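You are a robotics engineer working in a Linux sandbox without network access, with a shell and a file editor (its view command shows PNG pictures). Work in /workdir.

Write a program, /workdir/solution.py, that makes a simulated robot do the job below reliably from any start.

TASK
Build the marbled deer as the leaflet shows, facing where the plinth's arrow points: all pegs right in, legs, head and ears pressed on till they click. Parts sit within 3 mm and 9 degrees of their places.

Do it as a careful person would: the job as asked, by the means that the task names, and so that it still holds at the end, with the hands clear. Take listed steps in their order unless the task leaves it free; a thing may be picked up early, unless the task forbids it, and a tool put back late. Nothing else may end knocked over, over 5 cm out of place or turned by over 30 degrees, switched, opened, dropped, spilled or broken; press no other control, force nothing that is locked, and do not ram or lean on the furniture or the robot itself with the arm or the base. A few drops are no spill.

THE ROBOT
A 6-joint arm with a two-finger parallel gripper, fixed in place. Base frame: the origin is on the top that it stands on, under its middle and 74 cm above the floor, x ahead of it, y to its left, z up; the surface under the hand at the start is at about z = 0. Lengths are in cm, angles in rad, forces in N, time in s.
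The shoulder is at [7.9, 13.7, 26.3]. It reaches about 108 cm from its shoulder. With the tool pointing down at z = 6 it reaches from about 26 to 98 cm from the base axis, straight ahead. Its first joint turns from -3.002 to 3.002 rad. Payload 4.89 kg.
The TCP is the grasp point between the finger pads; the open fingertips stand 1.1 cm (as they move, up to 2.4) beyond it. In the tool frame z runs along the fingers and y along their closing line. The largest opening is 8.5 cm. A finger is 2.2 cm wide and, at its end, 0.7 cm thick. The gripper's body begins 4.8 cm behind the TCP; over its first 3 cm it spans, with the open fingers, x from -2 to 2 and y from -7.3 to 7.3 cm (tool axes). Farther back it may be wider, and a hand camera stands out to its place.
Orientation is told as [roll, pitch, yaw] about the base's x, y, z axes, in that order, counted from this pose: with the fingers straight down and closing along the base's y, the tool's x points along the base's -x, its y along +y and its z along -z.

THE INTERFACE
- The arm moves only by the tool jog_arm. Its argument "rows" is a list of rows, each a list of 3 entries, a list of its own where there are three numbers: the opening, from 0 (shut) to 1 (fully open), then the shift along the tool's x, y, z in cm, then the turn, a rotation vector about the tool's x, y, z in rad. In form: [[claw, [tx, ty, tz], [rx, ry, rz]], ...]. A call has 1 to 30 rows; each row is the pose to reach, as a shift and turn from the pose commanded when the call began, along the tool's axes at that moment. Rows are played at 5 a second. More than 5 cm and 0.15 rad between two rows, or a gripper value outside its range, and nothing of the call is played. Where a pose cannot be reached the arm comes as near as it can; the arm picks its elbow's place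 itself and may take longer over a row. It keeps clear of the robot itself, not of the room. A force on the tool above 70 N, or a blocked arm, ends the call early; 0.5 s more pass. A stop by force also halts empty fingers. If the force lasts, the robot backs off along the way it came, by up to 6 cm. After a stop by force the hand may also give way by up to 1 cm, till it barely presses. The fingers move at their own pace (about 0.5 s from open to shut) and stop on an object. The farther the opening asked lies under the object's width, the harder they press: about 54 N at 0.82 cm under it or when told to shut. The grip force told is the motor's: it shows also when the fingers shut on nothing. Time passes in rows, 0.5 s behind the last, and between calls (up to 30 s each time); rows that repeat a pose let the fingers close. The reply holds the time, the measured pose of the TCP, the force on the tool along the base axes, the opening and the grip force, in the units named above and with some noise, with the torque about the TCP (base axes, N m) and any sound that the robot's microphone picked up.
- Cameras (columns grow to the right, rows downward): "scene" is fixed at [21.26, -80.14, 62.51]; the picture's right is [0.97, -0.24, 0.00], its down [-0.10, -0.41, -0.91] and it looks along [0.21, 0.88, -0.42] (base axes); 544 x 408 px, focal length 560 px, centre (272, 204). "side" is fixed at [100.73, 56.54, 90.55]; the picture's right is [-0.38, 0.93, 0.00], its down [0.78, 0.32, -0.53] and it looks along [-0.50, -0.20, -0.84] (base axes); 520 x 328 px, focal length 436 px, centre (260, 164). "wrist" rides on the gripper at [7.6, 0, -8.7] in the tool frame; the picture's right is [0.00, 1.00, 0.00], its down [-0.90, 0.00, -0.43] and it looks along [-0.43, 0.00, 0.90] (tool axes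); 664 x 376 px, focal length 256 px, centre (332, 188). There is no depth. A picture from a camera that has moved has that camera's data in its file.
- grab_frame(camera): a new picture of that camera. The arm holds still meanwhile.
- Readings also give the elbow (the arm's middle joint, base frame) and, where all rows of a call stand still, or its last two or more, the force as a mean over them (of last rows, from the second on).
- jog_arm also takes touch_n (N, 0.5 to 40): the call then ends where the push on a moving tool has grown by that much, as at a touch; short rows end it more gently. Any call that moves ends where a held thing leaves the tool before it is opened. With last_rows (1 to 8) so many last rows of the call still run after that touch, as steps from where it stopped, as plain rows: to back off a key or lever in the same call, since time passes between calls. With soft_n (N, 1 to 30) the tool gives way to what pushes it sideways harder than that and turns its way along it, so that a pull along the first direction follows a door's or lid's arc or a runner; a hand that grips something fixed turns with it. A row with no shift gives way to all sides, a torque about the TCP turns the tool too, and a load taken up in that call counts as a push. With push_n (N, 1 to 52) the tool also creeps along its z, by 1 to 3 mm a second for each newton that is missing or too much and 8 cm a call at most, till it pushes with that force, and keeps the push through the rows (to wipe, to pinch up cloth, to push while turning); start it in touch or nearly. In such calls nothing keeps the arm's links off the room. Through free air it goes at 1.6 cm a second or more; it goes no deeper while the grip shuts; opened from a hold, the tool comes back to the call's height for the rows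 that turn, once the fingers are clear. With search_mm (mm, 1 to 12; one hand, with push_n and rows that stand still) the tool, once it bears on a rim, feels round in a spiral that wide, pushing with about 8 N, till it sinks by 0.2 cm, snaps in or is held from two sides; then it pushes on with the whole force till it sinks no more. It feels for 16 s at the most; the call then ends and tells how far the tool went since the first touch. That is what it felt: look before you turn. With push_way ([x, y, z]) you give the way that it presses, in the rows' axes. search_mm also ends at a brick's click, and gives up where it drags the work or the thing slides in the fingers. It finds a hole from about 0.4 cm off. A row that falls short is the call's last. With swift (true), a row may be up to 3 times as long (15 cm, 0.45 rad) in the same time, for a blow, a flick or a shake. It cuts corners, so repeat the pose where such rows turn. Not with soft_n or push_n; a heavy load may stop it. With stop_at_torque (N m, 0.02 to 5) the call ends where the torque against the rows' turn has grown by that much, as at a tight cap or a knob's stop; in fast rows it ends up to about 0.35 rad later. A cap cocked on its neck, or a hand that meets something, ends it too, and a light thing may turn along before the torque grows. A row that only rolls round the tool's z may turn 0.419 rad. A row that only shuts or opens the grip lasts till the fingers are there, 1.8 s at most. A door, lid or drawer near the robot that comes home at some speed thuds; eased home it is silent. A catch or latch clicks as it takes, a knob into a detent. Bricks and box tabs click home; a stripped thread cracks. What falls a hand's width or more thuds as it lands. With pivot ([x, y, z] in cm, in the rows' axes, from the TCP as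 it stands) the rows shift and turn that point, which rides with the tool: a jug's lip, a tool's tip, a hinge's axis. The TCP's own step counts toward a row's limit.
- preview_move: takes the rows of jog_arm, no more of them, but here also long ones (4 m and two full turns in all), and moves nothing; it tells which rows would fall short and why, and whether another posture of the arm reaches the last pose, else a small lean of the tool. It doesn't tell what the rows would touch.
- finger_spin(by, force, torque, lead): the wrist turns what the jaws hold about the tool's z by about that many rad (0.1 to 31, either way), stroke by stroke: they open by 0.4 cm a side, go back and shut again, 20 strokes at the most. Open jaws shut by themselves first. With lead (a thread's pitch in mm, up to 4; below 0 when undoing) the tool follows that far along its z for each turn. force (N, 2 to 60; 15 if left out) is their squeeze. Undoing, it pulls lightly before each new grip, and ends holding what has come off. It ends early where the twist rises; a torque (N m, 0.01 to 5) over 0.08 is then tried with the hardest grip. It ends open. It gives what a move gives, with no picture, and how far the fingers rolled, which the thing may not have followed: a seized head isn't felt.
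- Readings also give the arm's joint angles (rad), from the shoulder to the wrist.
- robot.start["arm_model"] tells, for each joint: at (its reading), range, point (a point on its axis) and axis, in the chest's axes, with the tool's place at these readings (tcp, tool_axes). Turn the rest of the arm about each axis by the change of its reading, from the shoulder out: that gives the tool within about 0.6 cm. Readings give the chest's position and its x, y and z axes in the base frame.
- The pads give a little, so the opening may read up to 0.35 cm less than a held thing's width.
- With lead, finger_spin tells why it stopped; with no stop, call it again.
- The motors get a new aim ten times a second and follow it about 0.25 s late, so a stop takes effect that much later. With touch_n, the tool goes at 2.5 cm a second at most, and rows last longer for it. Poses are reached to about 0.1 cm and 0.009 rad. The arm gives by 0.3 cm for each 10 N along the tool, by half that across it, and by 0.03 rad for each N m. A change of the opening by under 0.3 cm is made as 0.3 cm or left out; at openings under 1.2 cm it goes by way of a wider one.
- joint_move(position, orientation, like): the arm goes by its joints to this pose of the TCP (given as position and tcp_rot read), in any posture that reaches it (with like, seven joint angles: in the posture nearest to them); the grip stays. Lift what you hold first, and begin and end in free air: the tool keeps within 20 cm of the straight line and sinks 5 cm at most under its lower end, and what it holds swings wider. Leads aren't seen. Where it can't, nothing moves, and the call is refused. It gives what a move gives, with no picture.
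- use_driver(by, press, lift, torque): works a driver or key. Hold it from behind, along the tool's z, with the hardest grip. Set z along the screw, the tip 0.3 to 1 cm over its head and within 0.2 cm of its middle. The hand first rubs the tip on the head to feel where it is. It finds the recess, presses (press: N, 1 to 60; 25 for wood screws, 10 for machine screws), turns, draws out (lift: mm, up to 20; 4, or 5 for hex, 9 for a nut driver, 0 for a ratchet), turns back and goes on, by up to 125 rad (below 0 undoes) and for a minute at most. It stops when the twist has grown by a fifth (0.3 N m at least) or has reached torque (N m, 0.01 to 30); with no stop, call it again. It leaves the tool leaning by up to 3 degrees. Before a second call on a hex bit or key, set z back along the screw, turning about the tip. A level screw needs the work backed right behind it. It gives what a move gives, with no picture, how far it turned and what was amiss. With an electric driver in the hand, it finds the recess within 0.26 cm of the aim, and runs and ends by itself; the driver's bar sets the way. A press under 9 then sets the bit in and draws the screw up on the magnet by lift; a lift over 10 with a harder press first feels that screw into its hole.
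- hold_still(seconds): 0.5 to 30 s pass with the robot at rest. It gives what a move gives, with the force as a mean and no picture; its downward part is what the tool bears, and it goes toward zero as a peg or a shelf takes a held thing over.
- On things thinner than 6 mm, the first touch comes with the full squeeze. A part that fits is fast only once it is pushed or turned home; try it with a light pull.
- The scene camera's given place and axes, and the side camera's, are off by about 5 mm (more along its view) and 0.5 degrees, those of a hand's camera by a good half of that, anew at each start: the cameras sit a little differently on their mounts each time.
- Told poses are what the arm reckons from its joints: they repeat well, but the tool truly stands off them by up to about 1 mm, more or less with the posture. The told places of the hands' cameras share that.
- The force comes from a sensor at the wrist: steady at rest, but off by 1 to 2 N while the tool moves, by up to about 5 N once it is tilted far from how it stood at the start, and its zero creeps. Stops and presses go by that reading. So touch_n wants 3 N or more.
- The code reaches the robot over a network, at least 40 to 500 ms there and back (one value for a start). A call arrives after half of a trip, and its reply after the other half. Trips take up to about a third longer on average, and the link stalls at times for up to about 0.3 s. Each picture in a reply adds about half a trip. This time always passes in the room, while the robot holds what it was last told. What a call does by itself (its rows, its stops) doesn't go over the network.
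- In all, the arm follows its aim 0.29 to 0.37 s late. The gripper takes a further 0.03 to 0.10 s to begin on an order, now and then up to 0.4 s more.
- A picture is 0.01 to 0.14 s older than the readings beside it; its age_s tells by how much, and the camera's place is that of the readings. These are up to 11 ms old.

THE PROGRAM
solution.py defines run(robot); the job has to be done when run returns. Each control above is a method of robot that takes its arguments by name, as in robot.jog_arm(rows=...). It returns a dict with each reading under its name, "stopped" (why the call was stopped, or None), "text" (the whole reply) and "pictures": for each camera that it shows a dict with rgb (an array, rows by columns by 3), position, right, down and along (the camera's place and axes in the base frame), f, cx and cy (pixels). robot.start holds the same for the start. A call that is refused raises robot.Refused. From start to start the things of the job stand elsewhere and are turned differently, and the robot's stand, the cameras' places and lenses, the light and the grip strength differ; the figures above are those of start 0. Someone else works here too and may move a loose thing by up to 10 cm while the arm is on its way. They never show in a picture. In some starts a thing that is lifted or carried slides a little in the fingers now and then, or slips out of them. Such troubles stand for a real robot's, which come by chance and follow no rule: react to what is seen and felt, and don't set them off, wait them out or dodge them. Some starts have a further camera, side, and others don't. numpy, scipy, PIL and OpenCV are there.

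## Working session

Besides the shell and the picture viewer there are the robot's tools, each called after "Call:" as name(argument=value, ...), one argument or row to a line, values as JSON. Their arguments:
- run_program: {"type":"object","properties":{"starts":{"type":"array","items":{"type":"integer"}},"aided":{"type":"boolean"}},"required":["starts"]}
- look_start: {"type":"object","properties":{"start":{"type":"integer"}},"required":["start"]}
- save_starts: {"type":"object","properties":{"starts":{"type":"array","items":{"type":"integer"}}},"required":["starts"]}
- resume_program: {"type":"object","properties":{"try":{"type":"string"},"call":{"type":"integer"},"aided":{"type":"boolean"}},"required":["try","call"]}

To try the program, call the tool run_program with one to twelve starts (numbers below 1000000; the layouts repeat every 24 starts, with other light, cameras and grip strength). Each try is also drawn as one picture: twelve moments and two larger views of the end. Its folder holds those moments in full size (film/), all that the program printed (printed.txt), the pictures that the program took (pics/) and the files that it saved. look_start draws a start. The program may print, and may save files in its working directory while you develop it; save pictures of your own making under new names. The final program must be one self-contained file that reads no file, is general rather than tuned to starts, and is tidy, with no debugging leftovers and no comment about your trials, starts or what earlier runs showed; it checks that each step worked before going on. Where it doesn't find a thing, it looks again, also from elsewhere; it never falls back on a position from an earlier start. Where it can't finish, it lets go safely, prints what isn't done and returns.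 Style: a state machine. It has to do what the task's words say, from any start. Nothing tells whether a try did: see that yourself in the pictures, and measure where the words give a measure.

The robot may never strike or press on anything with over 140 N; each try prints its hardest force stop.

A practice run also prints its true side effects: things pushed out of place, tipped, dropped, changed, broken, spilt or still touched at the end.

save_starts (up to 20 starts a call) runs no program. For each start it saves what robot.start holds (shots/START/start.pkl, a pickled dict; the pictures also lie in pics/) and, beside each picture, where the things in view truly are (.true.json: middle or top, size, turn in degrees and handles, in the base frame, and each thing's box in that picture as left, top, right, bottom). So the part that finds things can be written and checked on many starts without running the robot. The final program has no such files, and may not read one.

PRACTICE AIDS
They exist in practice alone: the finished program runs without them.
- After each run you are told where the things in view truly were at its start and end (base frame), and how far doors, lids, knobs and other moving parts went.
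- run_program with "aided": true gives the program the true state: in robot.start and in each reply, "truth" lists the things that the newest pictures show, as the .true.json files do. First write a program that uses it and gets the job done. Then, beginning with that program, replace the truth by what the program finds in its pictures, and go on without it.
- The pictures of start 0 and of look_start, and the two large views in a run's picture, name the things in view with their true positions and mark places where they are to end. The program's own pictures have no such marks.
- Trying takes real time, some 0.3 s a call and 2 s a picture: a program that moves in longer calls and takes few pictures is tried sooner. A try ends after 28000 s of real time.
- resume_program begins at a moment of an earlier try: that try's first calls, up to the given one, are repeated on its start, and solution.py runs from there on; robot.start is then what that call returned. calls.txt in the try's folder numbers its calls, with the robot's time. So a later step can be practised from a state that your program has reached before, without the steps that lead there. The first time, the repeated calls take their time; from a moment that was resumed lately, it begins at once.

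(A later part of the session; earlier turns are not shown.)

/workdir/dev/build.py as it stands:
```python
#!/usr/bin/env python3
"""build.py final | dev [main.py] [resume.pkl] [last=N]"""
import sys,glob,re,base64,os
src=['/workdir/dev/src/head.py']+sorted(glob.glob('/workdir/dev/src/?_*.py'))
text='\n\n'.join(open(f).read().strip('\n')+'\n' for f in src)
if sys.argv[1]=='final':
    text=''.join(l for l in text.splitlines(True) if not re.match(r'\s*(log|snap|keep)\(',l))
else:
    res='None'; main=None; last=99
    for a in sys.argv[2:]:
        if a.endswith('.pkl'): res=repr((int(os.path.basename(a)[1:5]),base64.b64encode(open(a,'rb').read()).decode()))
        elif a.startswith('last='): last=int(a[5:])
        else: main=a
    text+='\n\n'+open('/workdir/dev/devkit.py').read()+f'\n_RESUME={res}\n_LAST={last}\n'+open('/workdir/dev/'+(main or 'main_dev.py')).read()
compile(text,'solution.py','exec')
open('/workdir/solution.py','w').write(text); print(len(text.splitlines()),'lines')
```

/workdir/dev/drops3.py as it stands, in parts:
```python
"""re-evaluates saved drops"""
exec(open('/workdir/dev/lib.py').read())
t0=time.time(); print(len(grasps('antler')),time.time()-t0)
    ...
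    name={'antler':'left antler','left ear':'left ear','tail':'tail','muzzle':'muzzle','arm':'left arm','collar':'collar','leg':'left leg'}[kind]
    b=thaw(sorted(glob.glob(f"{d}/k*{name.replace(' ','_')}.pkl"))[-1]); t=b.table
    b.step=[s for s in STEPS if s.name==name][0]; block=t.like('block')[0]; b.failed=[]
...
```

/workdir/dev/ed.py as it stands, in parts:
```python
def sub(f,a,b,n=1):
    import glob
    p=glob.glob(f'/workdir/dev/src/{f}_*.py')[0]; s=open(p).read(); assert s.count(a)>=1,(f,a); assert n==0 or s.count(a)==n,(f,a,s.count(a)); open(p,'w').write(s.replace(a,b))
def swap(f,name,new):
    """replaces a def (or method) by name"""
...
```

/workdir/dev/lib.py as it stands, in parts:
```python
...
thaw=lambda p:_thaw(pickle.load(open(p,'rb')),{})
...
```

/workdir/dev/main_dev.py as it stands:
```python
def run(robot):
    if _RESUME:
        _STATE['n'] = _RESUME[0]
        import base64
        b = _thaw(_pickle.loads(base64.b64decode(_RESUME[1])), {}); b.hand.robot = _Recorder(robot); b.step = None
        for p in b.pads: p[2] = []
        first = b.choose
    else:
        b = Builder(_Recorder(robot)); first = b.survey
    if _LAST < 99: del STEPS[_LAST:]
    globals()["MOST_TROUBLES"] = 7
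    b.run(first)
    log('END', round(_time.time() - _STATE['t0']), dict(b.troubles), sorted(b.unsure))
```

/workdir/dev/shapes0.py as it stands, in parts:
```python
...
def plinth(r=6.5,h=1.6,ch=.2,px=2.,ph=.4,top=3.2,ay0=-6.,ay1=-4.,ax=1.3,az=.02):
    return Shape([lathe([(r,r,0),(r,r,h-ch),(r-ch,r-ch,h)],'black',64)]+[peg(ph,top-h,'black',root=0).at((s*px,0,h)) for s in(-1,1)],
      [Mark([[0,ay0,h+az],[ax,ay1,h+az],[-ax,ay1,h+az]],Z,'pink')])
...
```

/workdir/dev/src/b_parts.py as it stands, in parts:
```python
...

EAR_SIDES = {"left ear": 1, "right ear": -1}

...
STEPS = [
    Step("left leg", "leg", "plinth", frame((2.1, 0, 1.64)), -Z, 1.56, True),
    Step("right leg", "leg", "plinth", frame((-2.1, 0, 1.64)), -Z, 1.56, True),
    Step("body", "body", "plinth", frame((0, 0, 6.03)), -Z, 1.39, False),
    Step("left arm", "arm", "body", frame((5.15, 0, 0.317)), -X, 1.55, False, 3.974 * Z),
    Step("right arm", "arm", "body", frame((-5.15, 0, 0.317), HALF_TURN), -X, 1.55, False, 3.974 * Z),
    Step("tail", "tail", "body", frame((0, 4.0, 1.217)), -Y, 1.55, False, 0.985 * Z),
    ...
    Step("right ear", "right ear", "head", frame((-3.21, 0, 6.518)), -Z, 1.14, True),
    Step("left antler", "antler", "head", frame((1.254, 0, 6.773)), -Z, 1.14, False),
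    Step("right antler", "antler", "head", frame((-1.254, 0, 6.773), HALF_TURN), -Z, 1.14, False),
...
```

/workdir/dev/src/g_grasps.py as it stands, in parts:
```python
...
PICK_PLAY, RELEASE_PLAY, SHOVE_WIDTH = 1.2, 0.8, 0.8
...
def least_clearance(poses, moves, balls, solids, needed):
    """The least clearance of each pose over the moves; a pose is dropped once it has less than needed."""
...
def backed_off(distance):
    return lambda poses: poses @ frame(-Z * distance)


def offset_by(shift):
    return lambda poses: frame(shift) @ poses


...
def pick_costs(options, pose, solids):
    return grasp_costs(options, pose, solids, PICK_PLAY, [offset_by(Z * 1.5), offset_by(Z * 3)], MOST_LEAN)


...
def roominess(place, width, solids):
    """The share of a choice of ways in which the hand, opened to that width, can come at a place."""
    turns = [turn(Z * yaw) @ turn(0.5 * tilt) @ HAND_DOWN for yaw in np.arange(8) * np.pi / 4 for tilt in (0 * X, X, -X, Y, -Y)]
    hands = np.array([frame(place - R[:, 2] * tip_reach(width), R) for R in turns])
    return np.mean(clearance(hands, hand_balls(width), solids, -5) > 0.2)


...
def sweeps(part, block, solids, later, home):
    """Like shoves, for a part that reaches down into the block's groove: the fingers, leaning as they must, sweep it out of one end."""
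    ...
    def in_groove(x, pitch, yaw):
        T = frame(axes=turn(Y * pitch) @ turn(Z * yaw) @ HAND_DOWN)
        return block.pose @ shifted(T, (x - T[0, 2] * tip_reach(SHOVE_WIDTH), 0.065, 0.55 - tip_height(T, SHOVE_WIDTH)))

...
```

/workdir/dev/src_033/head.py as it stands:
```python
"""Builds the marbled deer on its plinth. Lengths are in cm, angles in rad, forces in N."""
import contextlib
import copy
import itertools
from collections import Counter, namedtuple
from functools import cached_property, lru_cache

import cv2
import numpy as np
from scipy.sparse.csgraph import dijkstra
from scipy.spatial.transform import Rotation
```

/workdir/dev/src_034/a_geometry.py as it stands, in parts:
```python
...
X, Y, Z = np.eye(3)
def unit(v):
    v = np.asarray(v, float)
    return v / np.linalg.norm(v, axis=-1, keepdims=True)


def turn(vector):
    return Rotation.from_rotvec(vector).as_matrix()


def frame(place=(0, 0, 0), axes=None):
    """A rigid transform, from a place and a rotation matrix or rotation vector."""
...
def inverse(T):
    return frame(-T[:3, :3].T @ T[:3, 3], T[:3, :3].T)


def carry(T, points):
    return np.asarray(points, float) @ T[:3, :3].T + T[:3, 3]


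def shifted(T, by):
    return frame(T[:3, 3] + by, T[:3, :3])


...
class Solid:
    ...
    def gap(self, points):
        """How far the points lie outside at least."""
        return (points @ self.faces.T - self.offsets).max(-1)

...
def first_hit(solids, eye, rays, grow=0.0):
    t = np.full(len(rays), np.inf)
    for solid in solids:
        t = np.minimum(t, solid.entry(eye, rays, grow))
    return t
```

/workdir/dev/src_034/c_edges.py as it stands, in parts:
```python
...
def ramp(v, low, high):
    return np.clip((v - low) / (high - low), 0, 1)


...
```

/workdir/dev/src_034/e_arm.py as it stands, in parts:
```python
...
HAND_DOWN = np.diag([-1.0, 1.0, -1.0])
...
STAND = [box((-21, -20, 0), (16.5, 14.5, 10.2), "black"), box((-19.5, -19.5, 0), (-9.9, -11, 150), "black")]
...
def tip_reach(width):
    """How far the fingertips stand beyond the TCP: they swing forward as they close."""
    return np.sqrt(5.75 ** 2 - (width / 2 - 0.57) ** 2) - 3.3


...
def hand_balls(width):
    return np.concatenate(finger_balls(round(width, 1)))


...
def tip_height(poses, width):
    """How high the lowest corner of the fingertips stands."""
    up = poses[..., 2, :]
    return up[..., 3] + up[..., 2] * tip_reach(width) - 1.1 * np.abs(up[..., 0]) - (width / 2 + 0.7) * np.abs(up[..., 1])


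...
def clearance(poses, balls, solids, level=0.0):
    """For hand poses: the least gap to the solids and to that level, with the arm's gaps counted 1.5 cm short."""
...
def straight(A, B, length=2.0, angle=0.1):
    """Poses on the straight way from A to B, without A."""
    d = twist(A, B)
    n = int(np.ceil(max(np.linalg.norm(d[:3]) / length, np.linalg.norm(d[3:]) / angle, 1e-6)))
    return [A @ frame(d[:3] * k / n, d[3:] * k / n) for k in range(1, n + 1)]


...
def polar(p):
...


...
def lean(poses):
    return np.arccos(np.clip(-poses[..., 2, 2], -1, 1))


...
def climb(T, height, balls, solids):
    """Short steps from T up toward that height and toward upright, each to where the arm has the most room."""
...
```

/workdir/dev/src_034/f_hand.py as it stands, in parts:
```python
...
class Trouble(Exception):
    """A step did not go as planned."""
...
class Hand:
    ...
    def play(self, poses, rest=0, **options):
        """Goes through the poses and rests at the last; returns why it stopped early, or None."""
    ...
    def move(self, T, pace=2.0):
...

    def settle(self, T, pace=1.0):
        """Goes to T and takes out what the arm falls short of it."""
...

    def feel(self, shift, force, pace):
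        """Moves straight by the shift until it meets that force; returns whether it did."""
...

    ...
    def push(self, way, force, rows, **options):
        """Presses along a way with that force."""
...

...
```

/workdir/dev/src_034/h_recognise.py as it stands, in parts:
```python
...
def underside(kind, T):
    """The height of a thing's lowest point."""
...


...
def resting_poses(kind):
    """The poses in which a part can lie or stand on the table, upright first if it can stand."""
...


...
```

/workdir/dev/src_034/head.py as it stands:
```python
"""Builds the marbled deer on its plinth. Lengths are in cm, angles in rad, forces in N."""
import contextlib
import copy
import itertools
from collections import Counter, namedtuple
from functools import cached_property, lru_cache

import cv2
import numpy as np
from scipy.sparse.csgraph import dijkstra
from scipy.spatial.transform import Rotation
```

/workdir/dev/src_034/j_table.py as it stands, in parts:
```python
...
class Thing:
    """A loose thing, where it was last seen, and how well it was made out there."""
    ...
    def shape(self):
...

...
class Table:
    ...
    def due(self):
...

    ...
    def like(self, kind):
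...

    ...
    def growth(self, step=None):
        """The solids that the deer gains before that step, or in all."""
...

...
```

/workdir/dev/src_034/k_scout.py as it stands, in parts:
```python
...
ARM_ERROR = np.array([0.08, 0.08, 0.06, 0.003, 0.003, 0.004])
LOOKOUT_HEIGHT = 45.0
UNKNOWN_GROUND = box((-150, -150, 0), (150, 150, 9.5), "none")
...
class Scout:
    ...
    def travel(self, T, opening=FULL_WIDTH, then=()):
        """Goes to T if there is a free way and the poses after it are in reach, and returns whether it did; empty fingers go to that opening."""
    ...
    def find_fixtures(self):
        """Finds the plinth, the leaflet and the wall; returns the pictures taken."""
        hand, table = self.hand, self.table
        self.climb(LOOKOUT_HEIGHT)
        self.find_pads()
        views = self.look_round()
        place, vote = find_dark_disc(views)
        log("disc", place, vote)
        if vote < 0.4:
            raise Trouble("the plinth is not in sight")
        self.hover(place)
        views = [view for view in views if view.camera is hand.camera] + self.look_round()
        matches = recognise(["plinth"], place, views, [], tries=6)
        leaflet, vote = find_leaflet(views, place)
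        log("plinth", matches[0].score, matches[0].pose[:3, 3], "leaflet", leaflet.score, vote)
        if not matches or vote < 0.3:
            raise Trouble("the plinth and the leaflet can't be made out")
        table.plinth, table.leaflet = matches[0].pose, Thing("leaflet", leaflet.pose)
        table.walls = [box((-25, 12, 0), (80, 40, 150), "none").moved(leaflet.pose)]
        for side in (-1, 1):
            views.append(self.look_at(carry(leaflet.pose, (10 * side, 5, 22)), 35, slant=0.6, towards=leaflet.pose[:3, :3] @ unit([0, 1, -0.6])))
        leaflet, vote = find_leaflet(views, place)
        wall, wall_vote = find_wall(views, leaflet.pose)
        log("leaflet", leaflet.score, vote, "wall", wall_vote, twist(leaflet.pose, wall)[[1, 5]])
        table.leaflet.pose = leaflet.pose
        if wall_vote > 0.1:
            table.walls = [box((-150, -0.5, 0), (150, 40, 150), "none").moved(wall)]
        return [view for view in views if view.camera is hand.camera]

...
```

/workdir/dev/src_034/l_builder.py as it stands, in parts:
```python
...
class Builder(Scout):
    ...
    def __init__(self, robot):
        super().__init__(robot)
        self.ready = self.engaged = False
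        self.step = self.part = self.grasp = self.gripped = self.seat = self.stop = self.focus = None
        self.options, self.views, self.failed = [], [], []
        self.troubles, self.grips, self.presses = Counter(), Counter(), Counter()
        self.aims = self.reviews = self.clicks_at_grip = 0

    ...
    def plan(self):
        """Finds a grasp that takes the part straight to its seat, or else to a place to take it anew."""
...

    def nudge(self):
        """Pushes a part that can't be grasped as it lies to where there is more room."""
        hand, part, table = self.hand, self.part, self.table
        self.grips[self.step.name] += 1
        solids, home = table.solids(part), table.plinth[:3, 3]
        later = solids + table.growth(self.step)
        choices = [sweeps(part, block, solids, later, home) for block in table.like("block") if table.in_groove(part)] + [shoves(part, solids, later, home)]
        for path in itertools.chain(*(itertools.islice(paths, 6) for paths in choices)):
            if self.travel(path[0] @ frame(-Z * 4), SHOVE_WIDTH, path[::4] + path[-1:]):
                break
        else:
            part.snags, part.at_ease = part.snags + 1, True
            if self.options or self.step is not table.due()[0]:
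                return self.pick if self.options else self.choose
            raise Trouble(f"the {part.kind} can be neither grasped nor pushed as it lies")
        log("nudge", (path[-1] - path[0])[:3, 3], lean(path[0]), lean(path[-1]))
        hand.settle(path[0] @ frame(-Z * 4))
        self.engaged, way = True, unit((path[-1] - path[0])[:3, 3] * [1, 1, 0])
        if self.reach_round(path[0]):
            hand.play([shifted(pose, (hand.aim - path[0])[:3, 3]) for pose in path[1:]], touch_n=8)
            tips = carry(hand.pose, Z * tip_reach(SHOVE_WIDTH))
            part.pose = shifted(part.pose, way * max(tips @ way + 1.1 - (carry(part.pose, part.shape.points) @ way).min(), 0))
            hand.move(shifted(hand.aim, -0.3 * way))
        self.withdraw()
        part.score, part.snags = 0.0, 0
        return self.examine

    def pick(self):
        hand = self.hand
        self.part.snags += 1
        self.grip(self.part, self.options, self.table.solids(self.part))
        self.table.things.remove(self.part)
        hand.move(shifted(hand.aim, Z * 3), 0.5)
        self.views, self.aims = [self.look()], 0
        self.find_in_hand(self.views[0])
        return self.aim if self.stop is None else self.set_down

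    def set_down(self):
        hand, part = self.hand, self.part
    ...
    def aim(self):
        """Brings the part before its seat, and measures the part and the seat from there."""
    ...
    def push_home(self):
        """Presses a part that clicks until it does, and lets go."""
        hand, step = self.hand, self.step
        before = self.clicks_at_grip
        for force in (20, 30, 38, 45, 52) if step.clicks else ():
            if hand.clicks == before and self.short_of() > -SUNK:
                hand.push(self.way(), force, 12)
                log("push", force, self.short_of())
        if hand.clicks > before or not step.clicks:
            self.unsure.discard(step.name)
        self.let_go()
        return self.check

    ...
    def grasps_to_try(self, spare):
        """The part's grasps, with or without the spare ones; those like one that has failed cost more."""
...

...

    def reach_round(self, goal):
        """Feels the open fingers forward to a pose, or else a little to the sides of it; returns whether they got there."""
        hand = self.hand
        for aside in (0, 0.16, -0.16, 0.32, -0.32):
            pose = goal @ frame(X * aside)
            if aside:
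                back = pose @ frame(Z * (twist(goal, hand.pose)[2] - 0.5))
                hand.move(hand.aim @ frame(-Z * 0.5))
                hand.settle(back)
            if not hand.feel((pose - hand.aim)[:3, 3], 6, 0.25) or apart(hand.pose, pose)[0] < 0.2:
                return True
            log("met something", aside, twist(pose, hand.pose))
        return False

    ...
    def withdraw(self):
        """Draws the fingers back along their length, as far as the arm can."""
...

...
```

```bash
cd /workdir; cat > /tmp/e4.py <<'E'
from ed import *
swap('g','shoves','''def escapes(part, solids, later, home):
    """The straight ways, each with a length, by which a part can slide to more room among the later solids, best first."""
    points = carry(part.pose, np.concatenate([solid.points[::1 + len(solid.points) // 60] for solid in part.shape.solids]))
    level, bulk = max(underside(part.kind, part.pose), 0), part.solids[0].middle
    near = [solid for solid in solids + STAND if solid.gap(bulk) < 30 and solid.points[:, 2].max() > level + 0.5]

    def room(where):
        return min([solid.gap(where).min() for solid in near], default=np.inf)

    plans, least = [], min(room(points), 0.1) - 0.12
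    for way in turn(np.radians(np.arange(0, 360, 10))[:, None] * Z) @ X:
        free = list(itertools.takewhile(lambda length: room(points + way * length) > least, range(1, 14)))
        for length in free[2::2]:
            end = bulk + way * length
            worth = 0.5 * min(room(points + way * length), 3) + 5 * roominess(end * [1, 1, 0] + Z, min(1.6 * part.shape.radius, 8), later)
            plans.append((0.08 * length + 0.02 * np.linalg.norm(end - home) - worth, way, length))
    return [plan[1:] for plan in sorted(plans, key=lambda plan: plan[0])]


def best_stroke(hands, costs, gaps, shift, width, solids):
    """Of hand poses that start with these gaps, the cheapest that can go on by the shift: its poses on the way, if there is one."""
    moves = [offset_by(shift * share) for share in np.linspace(1, 0, int(2 * np.linalg.norm(shift)) + 1)]
    some = np.flatnonzero(gaps >= 0.1)
    gaps = np.minimum(gaps[some], least_clearance(hands[some], moves, hand_balls(width), solids, 0.1))
    if (gaps >= 0.1).any():
        pose = hands[some[np.argmin(np.where(gaps >= 0.1, costs[some] + 2 * ramp(gaps, 0.6, 0.1), np.inf))]]
        yield [pose] + straight(pose, shifted(pose, shift), 0.4)


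def shoves(part, solids, ways):
    """Strokes of the fingers that push a part along these ways from behind it."""
    points, level, bulk = carry(part.pose, part.shape.points), max(underside(part.kind, part.pose), 0), part.solids[0].middle
    for way, length in ways:
        across, hands, costs = np.cross(Z, way), [], []
        behind = bulk + way * (((points - bulk) @ way).min() - 2.1)
        for x, pitch, roll in itertools.product((way, -way, across, -across), np.linspace(-0.9, 0.9, 7), (-0.9, -0.6, -0.4, -0.2, 0, 0.2, 0.4, 0.6, 0.9)):
            R = turn(way * roll) @ turn(across * pitch) @ np.c_[x, np.cross(x, Z), -Z]
            T = frame(behind - R[:, 2] * tip_reach(SHOVE_WIDTH), R)
            for aside in np.linspace(-1, 1, 5):
                hands.append(shifted(T, across * aside + Z * (level + 0.15 - tip_height(T, SHOVE_WIDTH))))
                costs.append(abs(pitch) + 2 * abs(roll) + abs(aside) + 0.5 * abs(x @ across))
        gaps = least_clearance(np.array(hands), map(backed_off, (0, 2, 4)), hand_balls(SHOVE_WIDTH), solids + part.solids, 0.1)
        yield from best_stroke(np.array(hands), np.array(costs), gaps, way * (length + 1.0), SHOVE_WIDTH, solids)


def drags(part, solids, ways):
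    """Strokes of the shut fingers that draw a part along these ways, with their lowest edge on top of it."""
    bulk, hands = part.solids[0], []
    top = bulk.middle + Z * (20 - first_hit([bulk], bulk.middle + 20 * Z, -Z[None])[0])
    for yaw, tilt, axis in itertools.product(np.radians(np.arange(0, 360, 10)), np.linspace(0, 1.2, 7), (X, -X, Y, -Y)):
        R = turn(Z * yaw) @ turn(axis * tilt) @ HAND_DOWN
        hands.append(frame(top - R @ (np.sign(-R[2].round(3)) * (0.9, 0.7, tip_reach(0))), R))
    hands = np.array(hands)
    gaps = least_clearance(hands, [offset_by(Z * 0.5), backed_off(2), backed_off(4)], hand_balls(0), solids, 0.1)
    for way, length in ways:
        yield from best_stroke(hands, lean(hands), gaps, way * length, 0, solids)
''')
swap('l','nudge','''    def nudge(self):
        """Pushes a part that can't be grasped as it lies to where there is more room."""
        hand, part, table = self.hand, self.part, self.table
        self.grips[self.step.name] += 1
        solids, home = table.solids(part), table.plinth[:3, 3]
        later = solids + table.growth(self.step)
        self.ways = escapes(part, solids, later, home)
        choices = [sweeps(part, block, solids, later, home) for block in table.like("block") if table.in_groove(part)] + [shoves(part, solids, self.ways)]
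        path = self.go_before(itertools.chain(*(itertools.islice(paths, 6) for paths in choices)), SHOVE_WIDTH)
        if path is None:
            part.snags, part.at_ease = part.snags + 1, True
            return self.pick if self.options else self.drag if self.step is table.due()[0] else self.choose
        log("nudge", (path[-1] - path[0])[:3, 3], lean(path[0]), lean(path[-1]))
        way = unit((path[-1] - path[0])[:3, 3] * [1, 1, 0])
        if self.reach_round(path[0]):
            hand.play([shifted(pose, (hand.aim - path[0])[:3, 3]) for pose in path[1:]], touch_n=8)
            tips = carry(hand.pose, Z * tip_reach(SHOVE_WIDTH))
            part.pose = shifted(part.pose, way * max(tips @ way + 1.1 - (carry(part.pose, part.shape.points) @ way).min(), 0))
            hand.move(shifted(hand.aim, -0.3 * way))
        self.withdraw()
        part.score, part.snags = 0.0, 0
        return self.examine

    def drag(self):
        """Draws a part out of a corner where the fingers can't get behind it, by bearing lightly on its top."""
        hand, part = self.hand, self.part
        path = self.go_before(itertools.islice(drags(part, self.table.solids(part), self.ways), 8), 0)
        if path is None:
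            raise Trouble(f"the {part.kind} can be neither grasped nor pushed as it lies")
        log("drag", (path[-1] - path[0])[:3, 3], lean(path[0]))
        hand.settle(shifted(path[0], Z * 0.5))
        hand.feel(-Z * 1.0, 4, 0.06)
        hand.push(-Z, 5, [shifted(pose, (hand.aim - path[0])[:3, 3]) for pose in path[1:]])
        part.pose, part.score, part.snags = shifted(part.pose, (hand.pose - path[0])[:3, 3] * [1, 1, 0]), 0.0, 0
        hand.move(shifted(hand.aim, Z * 0.7), 0.3)
        self.withdraw()
        return self.examine
''')
sub('l','''    def reach_round(self, goal):''','''    def go_before(self, strokes, opening):
        """Takes the fingers to just short of the first of these strokes to which there is a way; returns that stroke, or None."""
        for path in strokes:
            if self.travel(path[0] @ frame(-Z * 4), opening, path[::4] + path[-1:]):
                self.hand.settle(path[0] @ frame(-Z * 4))
                self.engaged = True
                return path
        return None

    def reach_round(self, goal):''')
sub('l','''self.options, self.views, self.failed = [], [], []''','''self.options, self.views, self.failed, self.ways = [], [], [], []''')
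swap('f','push','''    def push(self, way, force, poses):
        """Presses along a way with that force while it goes through the poses."""
        self.play(poses, push_n=force, push_way=(way @ self.aim[:3, :3]).tolist())
''')
sub('l','''hand.push(self.way(), force, 12)''','''hand.push(self.way(), force, [hand.aim] * 13)''')
sub('k','''        self.climb(LOOKOUT_HEIGHT)
''','''        if hand.aim[2, 3] < ABOVE_LEAFLET:
            hand.feel(Z * (ABOVE_LEAFLET - hand.aim[2, 3]), 6, 0.5)
        self.climb(LOOKOUT_HEIGHT)
''')
sub('k','''LOOKOUT_HEIGHT = 45.0''','''ABOVE_LEAFLET, LOOKOUT_HEIGHT = 32.0, 45.0''')
E
grep -n "\.push(" dev/src/*.py; PYTHONPATH=dev python3 /tmp/e4.py; grep -n "def first_hit" -A22 dev/src/a_geometry.py
cat > dev/corners.py <<'E'
"""corners.py KIND N SEED : parts at random places round the plinth; which have a grasp, a shove or a drag"""
exec(open('/workdir/dev/lib.py').read())
kind,N,seed=sys.argv[1],int(sys.argv[2]),int(sys.argv[3]); rng=np.random.default_rng(seed)
name={'antler':'left antler','left ear':'left ear','tail':'tail','muzzle':'muzzle','arm':'right arm','collar':'collar','leg':'right leg'}[kind]
runs=[d for d in sorted(glob.glob('/workdir/runs/03[135]_*')) if glob.glob(f"{d}/k*{name.replace(' ','_')}.pkl")]
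log=lambda *a:None; tally=Counter()
for i in range(N):
    d=runs[rng.integers(len(runs))]; b=thaw(sorted(glob.glob(f"{d}/k*{name.replace(' ','_')}.pkl"))[-1]); t=b.table
    b.step=[s for s in STEPS if s.name==name][0]; b.failed=[]
    part=Thing(kind,np.eye(4)); others=t.like(kind)
    if others: t.things.remove(others[0])
    t.things.append(part); solids=t.solids(part); R=resting_poses(kind)
    while True:
        r=rng.uniform(3,14); a=rng.uniform(0,7); p=t.plinth[:3,3]+r*np.array([np.cos(a),np.sin(a),0]); p[2]=1.66*(r<6)
        part.pose=frame(p,Z*rng.uniform(0,7))@R[rng.integers(min(len(R),3))]
        if min(s.gap(carry(part.pose,part.shape.points[::5])).min() for s in solids)>-0.05: break
    t0=time.time(); o=b.grasps_to_try(True); out='grasp'
    if not np.isfinite(pick_costs(o,part.lying,solids)).any():
        ways=escapes(part,solids,solids+t.growth(b.step),t.plinth[:3,3])
        out='shove' if next(shoves(part,solids,ways),None) is not None else 'drag' if next(drags(part,solids,ways),None) is not None else 'NONE'
        if out!='shove':
            print(d[-3:],i,kind,'r',round(r,1),'plinth',carry(inverse(t.plinth),part.place).round(1),'leaflet',carry(inverse(t.leaflet.pose),part.place).round(1),'reach',polar(part.place)[0].round(),out,len(ways),round(time.time()-t0),flush=True)
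            pickle.dump((d,name,kind,part.pose),open(f'/tmp/corner_{seed}_{i}.pkl','wb'))
    tally[out]+=1
print(tally)
E
export OMP_NUM_THREADS=1; (timeout 560 python3 dev/corners.py "left ear" 150 1 > /tmp/c1.txt 2>&1 &) ; timeout 560 python3 dev/corners.py "left ear" 150 2 > /tmp/c2.txt 2>&1; cat /tmp/c1.txt /tmp/c2.txt
```

```text
dev/src/l_builder.py:222:                hand.push(self.way(), force, 12)
200:def first_hit(solids, eye, rays, grow=0.0):
201-    t = np.full(len(rays), np.inf)
202-    for solid in solids:
203-        t = np.minimum(t, solid.entry(eye, rays, grow))
204-    return t
165 49 left ear r 13.0 plinth [  6.9 -11.1   0.6] leaflet [-4.3 -4.8  0.1] reach 56.0 NONE 142 44
Counter({'grasp': 108, 'shove': 41, 'NONE': 1})
165 46 left ear r 12.6 plinth [ -2.  -12.4   0.6] leaflet [ 4.8 -5.   0.1] reach 65.0 NONE 148 41
Counter({'grasp': 104, 'shove': 45, 'NONE': 1})
```

```bash
cd /workdir; ls runs/035_start165/k* | tail -8; cat > /tmp/t4.py <<'E'
exec(open('/workdir/dev/lib.py').read())
b=thaw(glob.glob('/workdir/runs/035_start165/k062[0-9]*.pkl')[0]); t=b.table
b.step=t.due()[0]; part=[x for x in t.things if x.kind=='left ear'][0]; solids=t.solids(part)
print(part.place, carry(inverse(t.plinth),part.place), carry(inverse(t.leaflet.pose),part.place), t.leaflet.pose[:3,3])
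t0=time.time(); ways=escapes(part,solids,solids+t.growth(b.step),t.plinth[:3,3]); print(len(ways),[(w[:2].round(1),l) for w,l in ways[:6]],time.time()-t0)
print('shove',next(shoves(part,solids,ways),None) is not None,time.time()-t0)
for p in itertools.islice(drags(part,solids,ways),4): print('drag',p[0][:3,3],(p[-1]-p[0])[:3,3],lean(p[0]),p[0][:3,2],clearance(p,hand_balls(0),solids).min(),time.time()-t0)
E
OMP_NUM_THREADS=1 python3 /tmp/t4.py
```

```text
runs/035_start165/k0419_head.pkl
runs/035_start165/k0486_left_ear.pkl
runs/035_start165/k0573_left_ear.pkl
runs/035_start165/k0625_left_ear.pkl
runs/035_start165/k0752_left_ear.pkl
runs/035_start165/k0893_left_ear.pkl
runs/035_start165/k1021_left_ear.pkl
runs/035_start165/k1162_left_ear.pkl
[ 9.26  55.289  0.509] [ 6.835 -3.649  0.524] [ -5.549 -12.076   0.085] [-3.242 59.798  0.502]
35 [(array([ 0.8, -0.6]), 11), (array([ 0.8, -0.6]), 13), (array([ 0.6, -0.8]), 13), (array([ 0.5, -0.9]), 13), (array([ 0.3, -0.9]), 13), (array([ 0.6, -0.8]), 11)] 0.3801255226135254
shove False 16.003844261169434
drag [ 8.971 55.076  3.684] [ 8.426 -7.071  0.   ] 0.6000000000000001 [-0.193  0.531 -0.825] 0.5599692035483855 16.423938274383545
drag [ 8.971 55.076  3.684] [ 9.959 -8.356 -0.   ] 0.6000000000000001 [-0.193  0.531 -0.825] 0.5599692035483855 16.56354022026062
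drag [ 8.971 55.076  3.684] [ 8.356 -9.959  0.   ] 0.6000000000000001 [-0.193  0.531 -0.825] 0.5599692035483855 16.705088138580322
drag [ 8.971 55.076  3.684] [  6.5   -11.258  -0.   ] 0.6000000000000001 [-0.193  0.531 -0.825] 0.5599692035483855 16.828500747680664
```

```bash
cd /workdir; python3 dev/build.py dev runs/035_start165/k0573_left_ear.pkl
```

```text
2904 lines
```

Call:
resume_program(
  try="035_start165",
  call=573,
)

```text
start 165: the program ran to its end; ended at 3629 s after 800 calls; force stops 0; side effects: none; picture: runs/036_start165/film.png
truly, at the start (base frame, cm): deer plinth middle [13.5, 61.7, 1.6], turned -95.0 degrees; deer body middle [10.7, 46.8, 4.6], turned -2.0 degrees; bell collar middle [27.2, 35.3, 0.6], turned 29.0 degrees; deer antler middle [15.9, 82.8, 4.3], turned 88.0 degrees; deer arm middle [19.9, 82.0, 3.1], turned 171.0 degrees; deer antler middle [16.1, 87.3, 4.3], turned -92.0 degrees; deer arm middle [8.6, 81.9, 2.7], turned 9.0 degrees; deer muzzle middle [34.8, 68.6, 1.3], turned 172.0 degrees; deer tail middle [35.2, 84.7, 1.0], turned 170.0 degrees; deer leg middle [26.2, 52.9, 1.6], turned 152.0 degrees; deer leg middle [40.7, 46.7, 1.6], turned -55.0 degrees; deer head middle [13.5, 31.2, 3.4], turned 154.0 degrees; deer ear middle [15.5, 74.9, 3.0], turned 88.0 degrees; deer ear middle [9.4, 76.0, 0.5], turned -70.0 degrees; leaflet middle [-5.3, 60.0, 13.3], turned 90.0 degrees
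truly, at the end (base frame, cm): deer plinth middle [13.5, 61.7, 1.6], turned -95.0 degrees; deer body middle [13.5, 61.7, 10.6], turned -96.0 degrees; bell collar middle [13.1, 61.8, 13.2], turned -97.0 degrees; deer antler middle [15.9, 82.8, 4.3], turned 88.0 degrees; deer arm middle [14.0, 66.2, 8.9], turned 84.0 degrees; deer antler middle [16.1, 87.3, 4.3], turned -92.0 degrees; deer arm middle [13.1, 57.3, 8.9], turned -96.0 degrees; deer muzzle middle [34.8, 68.6, 1.3], turned 172.0 degrees; deer tail middle [16.8, 61.4, 8.1], turned -95.0 degrees; deer leg middle [12.8, 59.7, 4.5], turned -96.0 degrees; deer leg middle [13.2, 63.8, 4.5], turned -95.0 degrees; deer head middle [13.6, 61.7, 16.9], turned -97.0 degrees; deer ear middle [15.5, 74.9, 3.0], turned 88.0 degrees; deer ear middle [8.4, 45.7, 0.6], turned -138.0 degrees; leaflet middle [-3.1, 59.6, 13.3], turned 95.0 degrees
left ear: the part slipped out of the fingers
left ear: the left ear can't be made out where it was
left ear: the left ear can't be made out where it was
left ear: the left ear can't be made out where it was
left ear: the left ear can't be made out where it was
left ear: the left ear can't be made out where it was
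Not done: left ear, right ear, left antler, right antler, muzzle
```

```bash
cd /workdir; grep -v "next to\|CHECK\|NOT ON" runs/036_start165/log.txt | cut -c1-170 | head -75; awk -F'[][]' '$2>=588 && $2<=600' runs/036_start165/calls.log | cut -c1-200
```

```text
[573] ===== left ear  936
[580] inspect left ear 0.785 [-0.21 -0.97  0.11  0.59] [('right ear', 0.72, 0.1)]
[584] inspect left ear 0.766 [-0.22 -0.97  0.12  0.6 ] [('right ear', 0.71, 0.1)]
[584] stopover inf inf False
[588] drag [ 8.426 -7.071 -0.   ] 0.6
[599] inspect left ear 0.835 [ 0.09 -0.98 -0.15  0.69] [('right ear', 0.8, -0.2)]
[602] inspect left ear 0.808 [ 0.1  -0.98 -0.15  0.67] [('right ear', 0.76, -0.2)]
[606] inspect left ear 0.816 [ 0.1  -0.98 -0.15  0.67] [('right ear', 0.75, -0.2)]
[606] stopover inf 15.342 [-0.2   0.46 -0.87  3.37]
[610] grasp 7.4 width 0.716 line [1. 0. 0.] along [0.  0.5 0.9] lean 0.898
[611] before grip 0.927 133.0 [ 0.016  0.019 -0.092]
[614] touched down -0.046
[617] gripped -0.006
[619] in hand 0.899 0.915 0.022 [ 0.03 -0.01  0.02  0.    0.02 -0.  ] [ 0.04  0.01  0.07  0.    0.01 -0.  ]
[623] in hand 0.937 0.938 0.005 [ 0.03  0.01  0.02  0.    0.01 -0.  ] [ 0.05  0.02  0.02  0.    0.   -0.  ]
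[635] inspect left ear 0.914 [-0.22  0.97  0.09  0.6 ] [('right ear', 0.57, -0.2)]
[638] grasp 4.6 width 2.058 line [-0.7 -0.2  0.6] along [ 0.2 -1.  -0.2] lean 0.075
[639] before grip 0.954 98.0 [-0.007 -0.    -0.014]
[643] touched down -0.03
[646] gripped -0.058
[648] in hand 0.741 0.952 0.207 [-0.03  0.02 -0.03 -0.   -0.01  0.03] [-0.1   0.06 -0.03  0.    0.    0.05]
[648] SLID
[655] in hand 0.846 0.86 0.006 [ 0.    0.01  0.01 -0.01  0.    0.01] [-0.01  0.01  0.03 -0.02 -0.01  0.01]
[655] deer 0.728 251.0 [-0.     0.098 -0.04  -0.002 -0.002  0.   ]
[659] in hand 0.841 0.852 0.009 [-0.    0.01  0.   -0.01  0.    0.01] [-0.02  0.02  0.03 -0.01 -0.01  0.01]
[659] deer 0.713 299.0 [-0.009  0.101 -0.046 -0.002 -0.002  0.001]
[663] touch 4 1.305 [ 0.578  0.542 -0.04 ]
[666] touch 7 1.295 [ 0.388  0.532 -0.14 ]
[667] probe [-0.    0.16  0.   -0.   -0.   -0.  ]
[671] touch 4 1.265 [0.028 0.214 0.4  ]
[674] touch 7 1.255 [ 0.072 -0.012  0.68 ]
[677] touch 10 1.255 [0.327 0.436 0.54 ]
[680] touch 13 1.255 [ 0.785 -0.201  0.79 ]
[682] probe [ 0.16  0.16  0.   -0.   -0.   -0.  ]
[687] touch 4 1.245 [-0.134 -0.456  0.54 ]
[690] touch 7 1.245 [-0.07  -0.298  1.06 ]
[693] touch 10 1.235 [-0.186 -0.34   1.35 ]
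[696] touch 13 1.235 [0.038 0.025 1.12 ]
[698] probe [-0.    0.32  0.   -0.   -0.   -0.  ]
[703] touch 4 1.255 [ 0.187 -0.161  0.86 ]
[706] touch 7 1.255 [ 0.165 -0.133  1.02 ]
[709] touch 10 1.205 [ 0.114 -0.028  1.3  ]
[712] touch 13 1.155 [0.711 0.225 2.73 ]
[714] probe [ 0.16  0.33  0.01 -0.01  0.   -0.03]
[718] touch 4 1.175 [ 0.536 -0.126  1.09 ]
[721] touch 7 1.165 [ 0.281 -0.292  1.63 ]
[724] touch 10 1.105 [ 0.541 -0.075  0.94 ]
[726] TROUBLE insert the part slipped out of the fingers
[727]    !  ['heard: thud']
[748] round deer 0.854 0.029 0.002
[759] spot blue [ 9. 49.  2.] [('left ear', 0.86, 0.1), ('left ear', 0.86, 0.1)]
[762] spot white [11. 69.  3.] [('muzzle', 0.08, 1.0), ('muzzle', 0.13, 0.3)]
[769] inspect left ear 0.897 [-0.16 -0.99  0.06  0.68] [('right ear', 0.83, 0.1)]
[772] inspect left ear 0.852 [-0.15 -0.98  0.08  0.63] [('right ear', 0.77, 0.1)]
[772] stopover inf inf False
[777] nudge [ 4.    -6.928  0.   ] 1.032 1.032
[787] inspect left ear 0.331 [ 0.63  0.36 -0.69  1.48] [('right ear', 0.32, 0.6)]
[791] inspect left ear 0.28 [ 0.61  0.4  -0.69  1.52] [('right ear', 0.27, 0.6)]
[791] TROUBLE examine the left ear can't be made out where it was
[811] round deer 0.835 0.037 0.002
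[822] spot blue [ 9. 48.  2.] [('left ear', 0.85, 0.0), ('left ear', 0.85, 0.0)]
[822] search [14. 58.  1.] []
[834] spot white [11. 69.  2.] [('muzzle', 0.11, -0.5), ('muzzle', 0.06, 1.0)]
[834] search [-6. 38.  1.] []
[842] search [38. 54.  1.] []
[848] search [18. 74.  1.] []
[854] search [18. 10.  1.] []
[863] search [34. 70.  1.] []
[869] search [46. 22.  1.] []
[875] search [ 2. 82.  1.] []
[881] search [18. 90.  1.] []
[888] search [66. 74.  1.] []
[895] search [-22.  98.   1.] []
[909] inspect left ear 0.82 [-0.16 -0.98  0.08  0.54] [('right ear', 0.77, 0.1)]
[912] inspect left ear 0.812 [-0.15 -0.98  0.08  0.54] [('right ear', 0.78, 0.1)]
[588] t=1600.7 jog_arm 1  p=[9.72, 52.92, 6.94] F=[0.66, 1.29, -0.96] M=[-0.09, 0.11, 0.09] w=0.0 g=43.8  
[589] t=1602.7 jog_arm 4  p=[8.95, 55.06, 4.15] F=[0.8, 0.9, -1.3] M=[-0.03, 0.14, 0.08] w=0.0 g=43.9  
[590] t=1605.9 jog_arm 17 {'touch_n': 4} p=[8.95, 55.06, 3.72] F=[0.3, 1.1, -0.2] M=[-0.03, 0.15, 0.08] w=0.0 g=45.8 stopped in row 12: the force on the tool changed by as much  
[591] t=1612.6 jog_arm 28 {'push_n': 5, 'push_way': [0.56, -0.0, 0.83]} p=[17.41, 47.91, 3.4] F=[0.4, 1.4, -1.2] M=[-0.09, 0.11, 0.07] w=0.0 g=43.7  
[592] t=1614.4 jog_arm 3  p=[17.42, 47.93, 4.07] F=[0.0, 0.9, -1.5] M=[0.0, 0.05, -0.01] w=0.0 g=44.2  
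[593] t=1617.0 jog_arm 7  p=[18.22, 45.86, 7.42] F=[0.1, 1.4, -1.8] M=[-0.05, 0.1, 0.0] w=0.0 g=43.4  
[595] t=1620.3 jog_arm 8  p=[16.6, 48.83, 5.04] F=[0.5, 0.5, 0.5] M=[-0.09, 0.04, 0.02] w=8.53 g=0.0  
[598] t=1626.0 jog_arm 16  p=[17.75, 48.29, 5.17] F=[0.2, 0.5, -0.4] M=[-0.06, 0.04, 0.02] w=8.53 g=0.1  
```

```bash
cd /workdir; grep "nudge \|spot blue\|stopover" runs/036_start165/log.txt | tail -16 | cut -c1-120; awk -F'[][]' '$2>=773 && $2<=783' runs/036_start165/calls.log | cut -c1-170; python3 - <<'E'
import cv2,numpy as np
d='/workdir/runs/036_start165/'
ims=[cv2.imread(d+f) for f in ('s0655_inhand.jpg','s0655_seat.jpg','s0659_inhand.jpg','s0659_seat.jpg')]
a=np.hstack(ims); b=cv2.imread(d+'s0772_inspect.jpg'); c=cv2.imread('/workdir/runs/035_start165/s0486_check.jpg')
w=1400; pad=lambda i:np.pad(i,((0,0),(0,w-i.shape[1]),(0,0)))
cv2.imwrite('/tmp/pic.png',np.vstack([pad(a),pad(np.hstack([b,c]))]))
E
```

```text
[606] stopover inf 15.342 [-0.2   0.46 -0.87  3.37]
[759] spot blue [ 9. 49.  2.] [('left ear', 0.86, 0.1), ('left ear', 0.86, 0.1)]
[772] stopover inf inf False
[777] nudge [ 4.    -6.928  0.   ] 1.032 1.032
[822] spot blue [ 9. 48.  2.] [('left ear', 0.85, 0.0), ('left ear', 0.85, 0.0)]
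[920] stopover inf inf False
[925] nudge [ 4.    -6.928  0.   ] 1.032 1.032
[970] spot blue [ 9. 47.  2.] [('left ear', 0.85, 0.0), ('left ear', 0.85, 0.0)]
[1067] stopover inf inf False
[1073] nudge [ 5.   -8.66  0.  ] 1.032 1.032
[1113] spot blue [ 9. 47.  2.] [('left ear', 0.84, 0.1), ('left ear', 0.84, 0.0)]
[1218] stopover inf inf False
[1223] nudge [ 5.   -8.66  0.  ] 1.032 1.032
[1263] spot blue [ 9. 46.  2.] [('left ear', 0.84, 0.1), ('left ear', 0.83, 0.1)]
[1357] stopover inf inf False
[1361] nudge [  4.104 -11.276  -0.   ] 1.032 1.032
[774] t=2036.5 jog_arm 20  p=[12.62, 51.41, 11.95] F=[-0.5, 2.0, -2.1] M=[-0.21, 0.19, 0.22] w=0.84 g=0.0  
[775] t=2038.8 jog_arm 6  p=[13.12, 51.9, 4.75] F=[-0.7, 2.4, -2.4] M=[-0.14, 0.25, 0.25] w=0.84 g=0.1  
[776] t=2040.2 jog_arm 1  p=[13.12, 51.89, 4.75] F=[-0.67, 2.4, -2.28] M=[-0.16, 0.24, 0.28] w=0.84 g=0.0  
[777] t=2041.6 jog_arm 1  p=[13.05, 51.97, 4.62] F=[-0.4, 2.5, -2.1] M=[-0.17, 0.24, 0.27] w=0.84 g=0.1  
[778] t=2046.0 jog_arm 16 {'touch_n': 6} p=[9.74, 52.55, 2.69] F=[-0.1, 2.1, -2.4] M=[-0.13, 0.28, 0.23] w=0.84 g=0.0  
[779] t=2051.1 jog_arm 20 {'touch_n': 8} p=[13.77, 45.58, 2.68] F=[-1.2, 2.6, -2.5] M=[-0.17, 0.23, 0.26] w=0.84 g=0.2  
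[780] t=2052.4 jog_arm 1  p=[13.61, 45.89, 2.69] F=[-0.4, 2.0, -3.4] M=[-0.12, 0.4, 0.21] w=0.84 g=0.1  
[781] t=2055.0 jog_arm 7  p=[16.98, 45.2, 4.74] F=[-0.6, 2.7, -2.5] M=[-0.18, 0.27, 0.28] w=0.84 g=0.1  
[783] t=2059.0 jog_arm 12  p=[11.49, 42.81, 5.13] F=[0.0, 1.1, 0.3] M=[-0.14, -0.01, 0.0] w=8.53 g=0.0  
```

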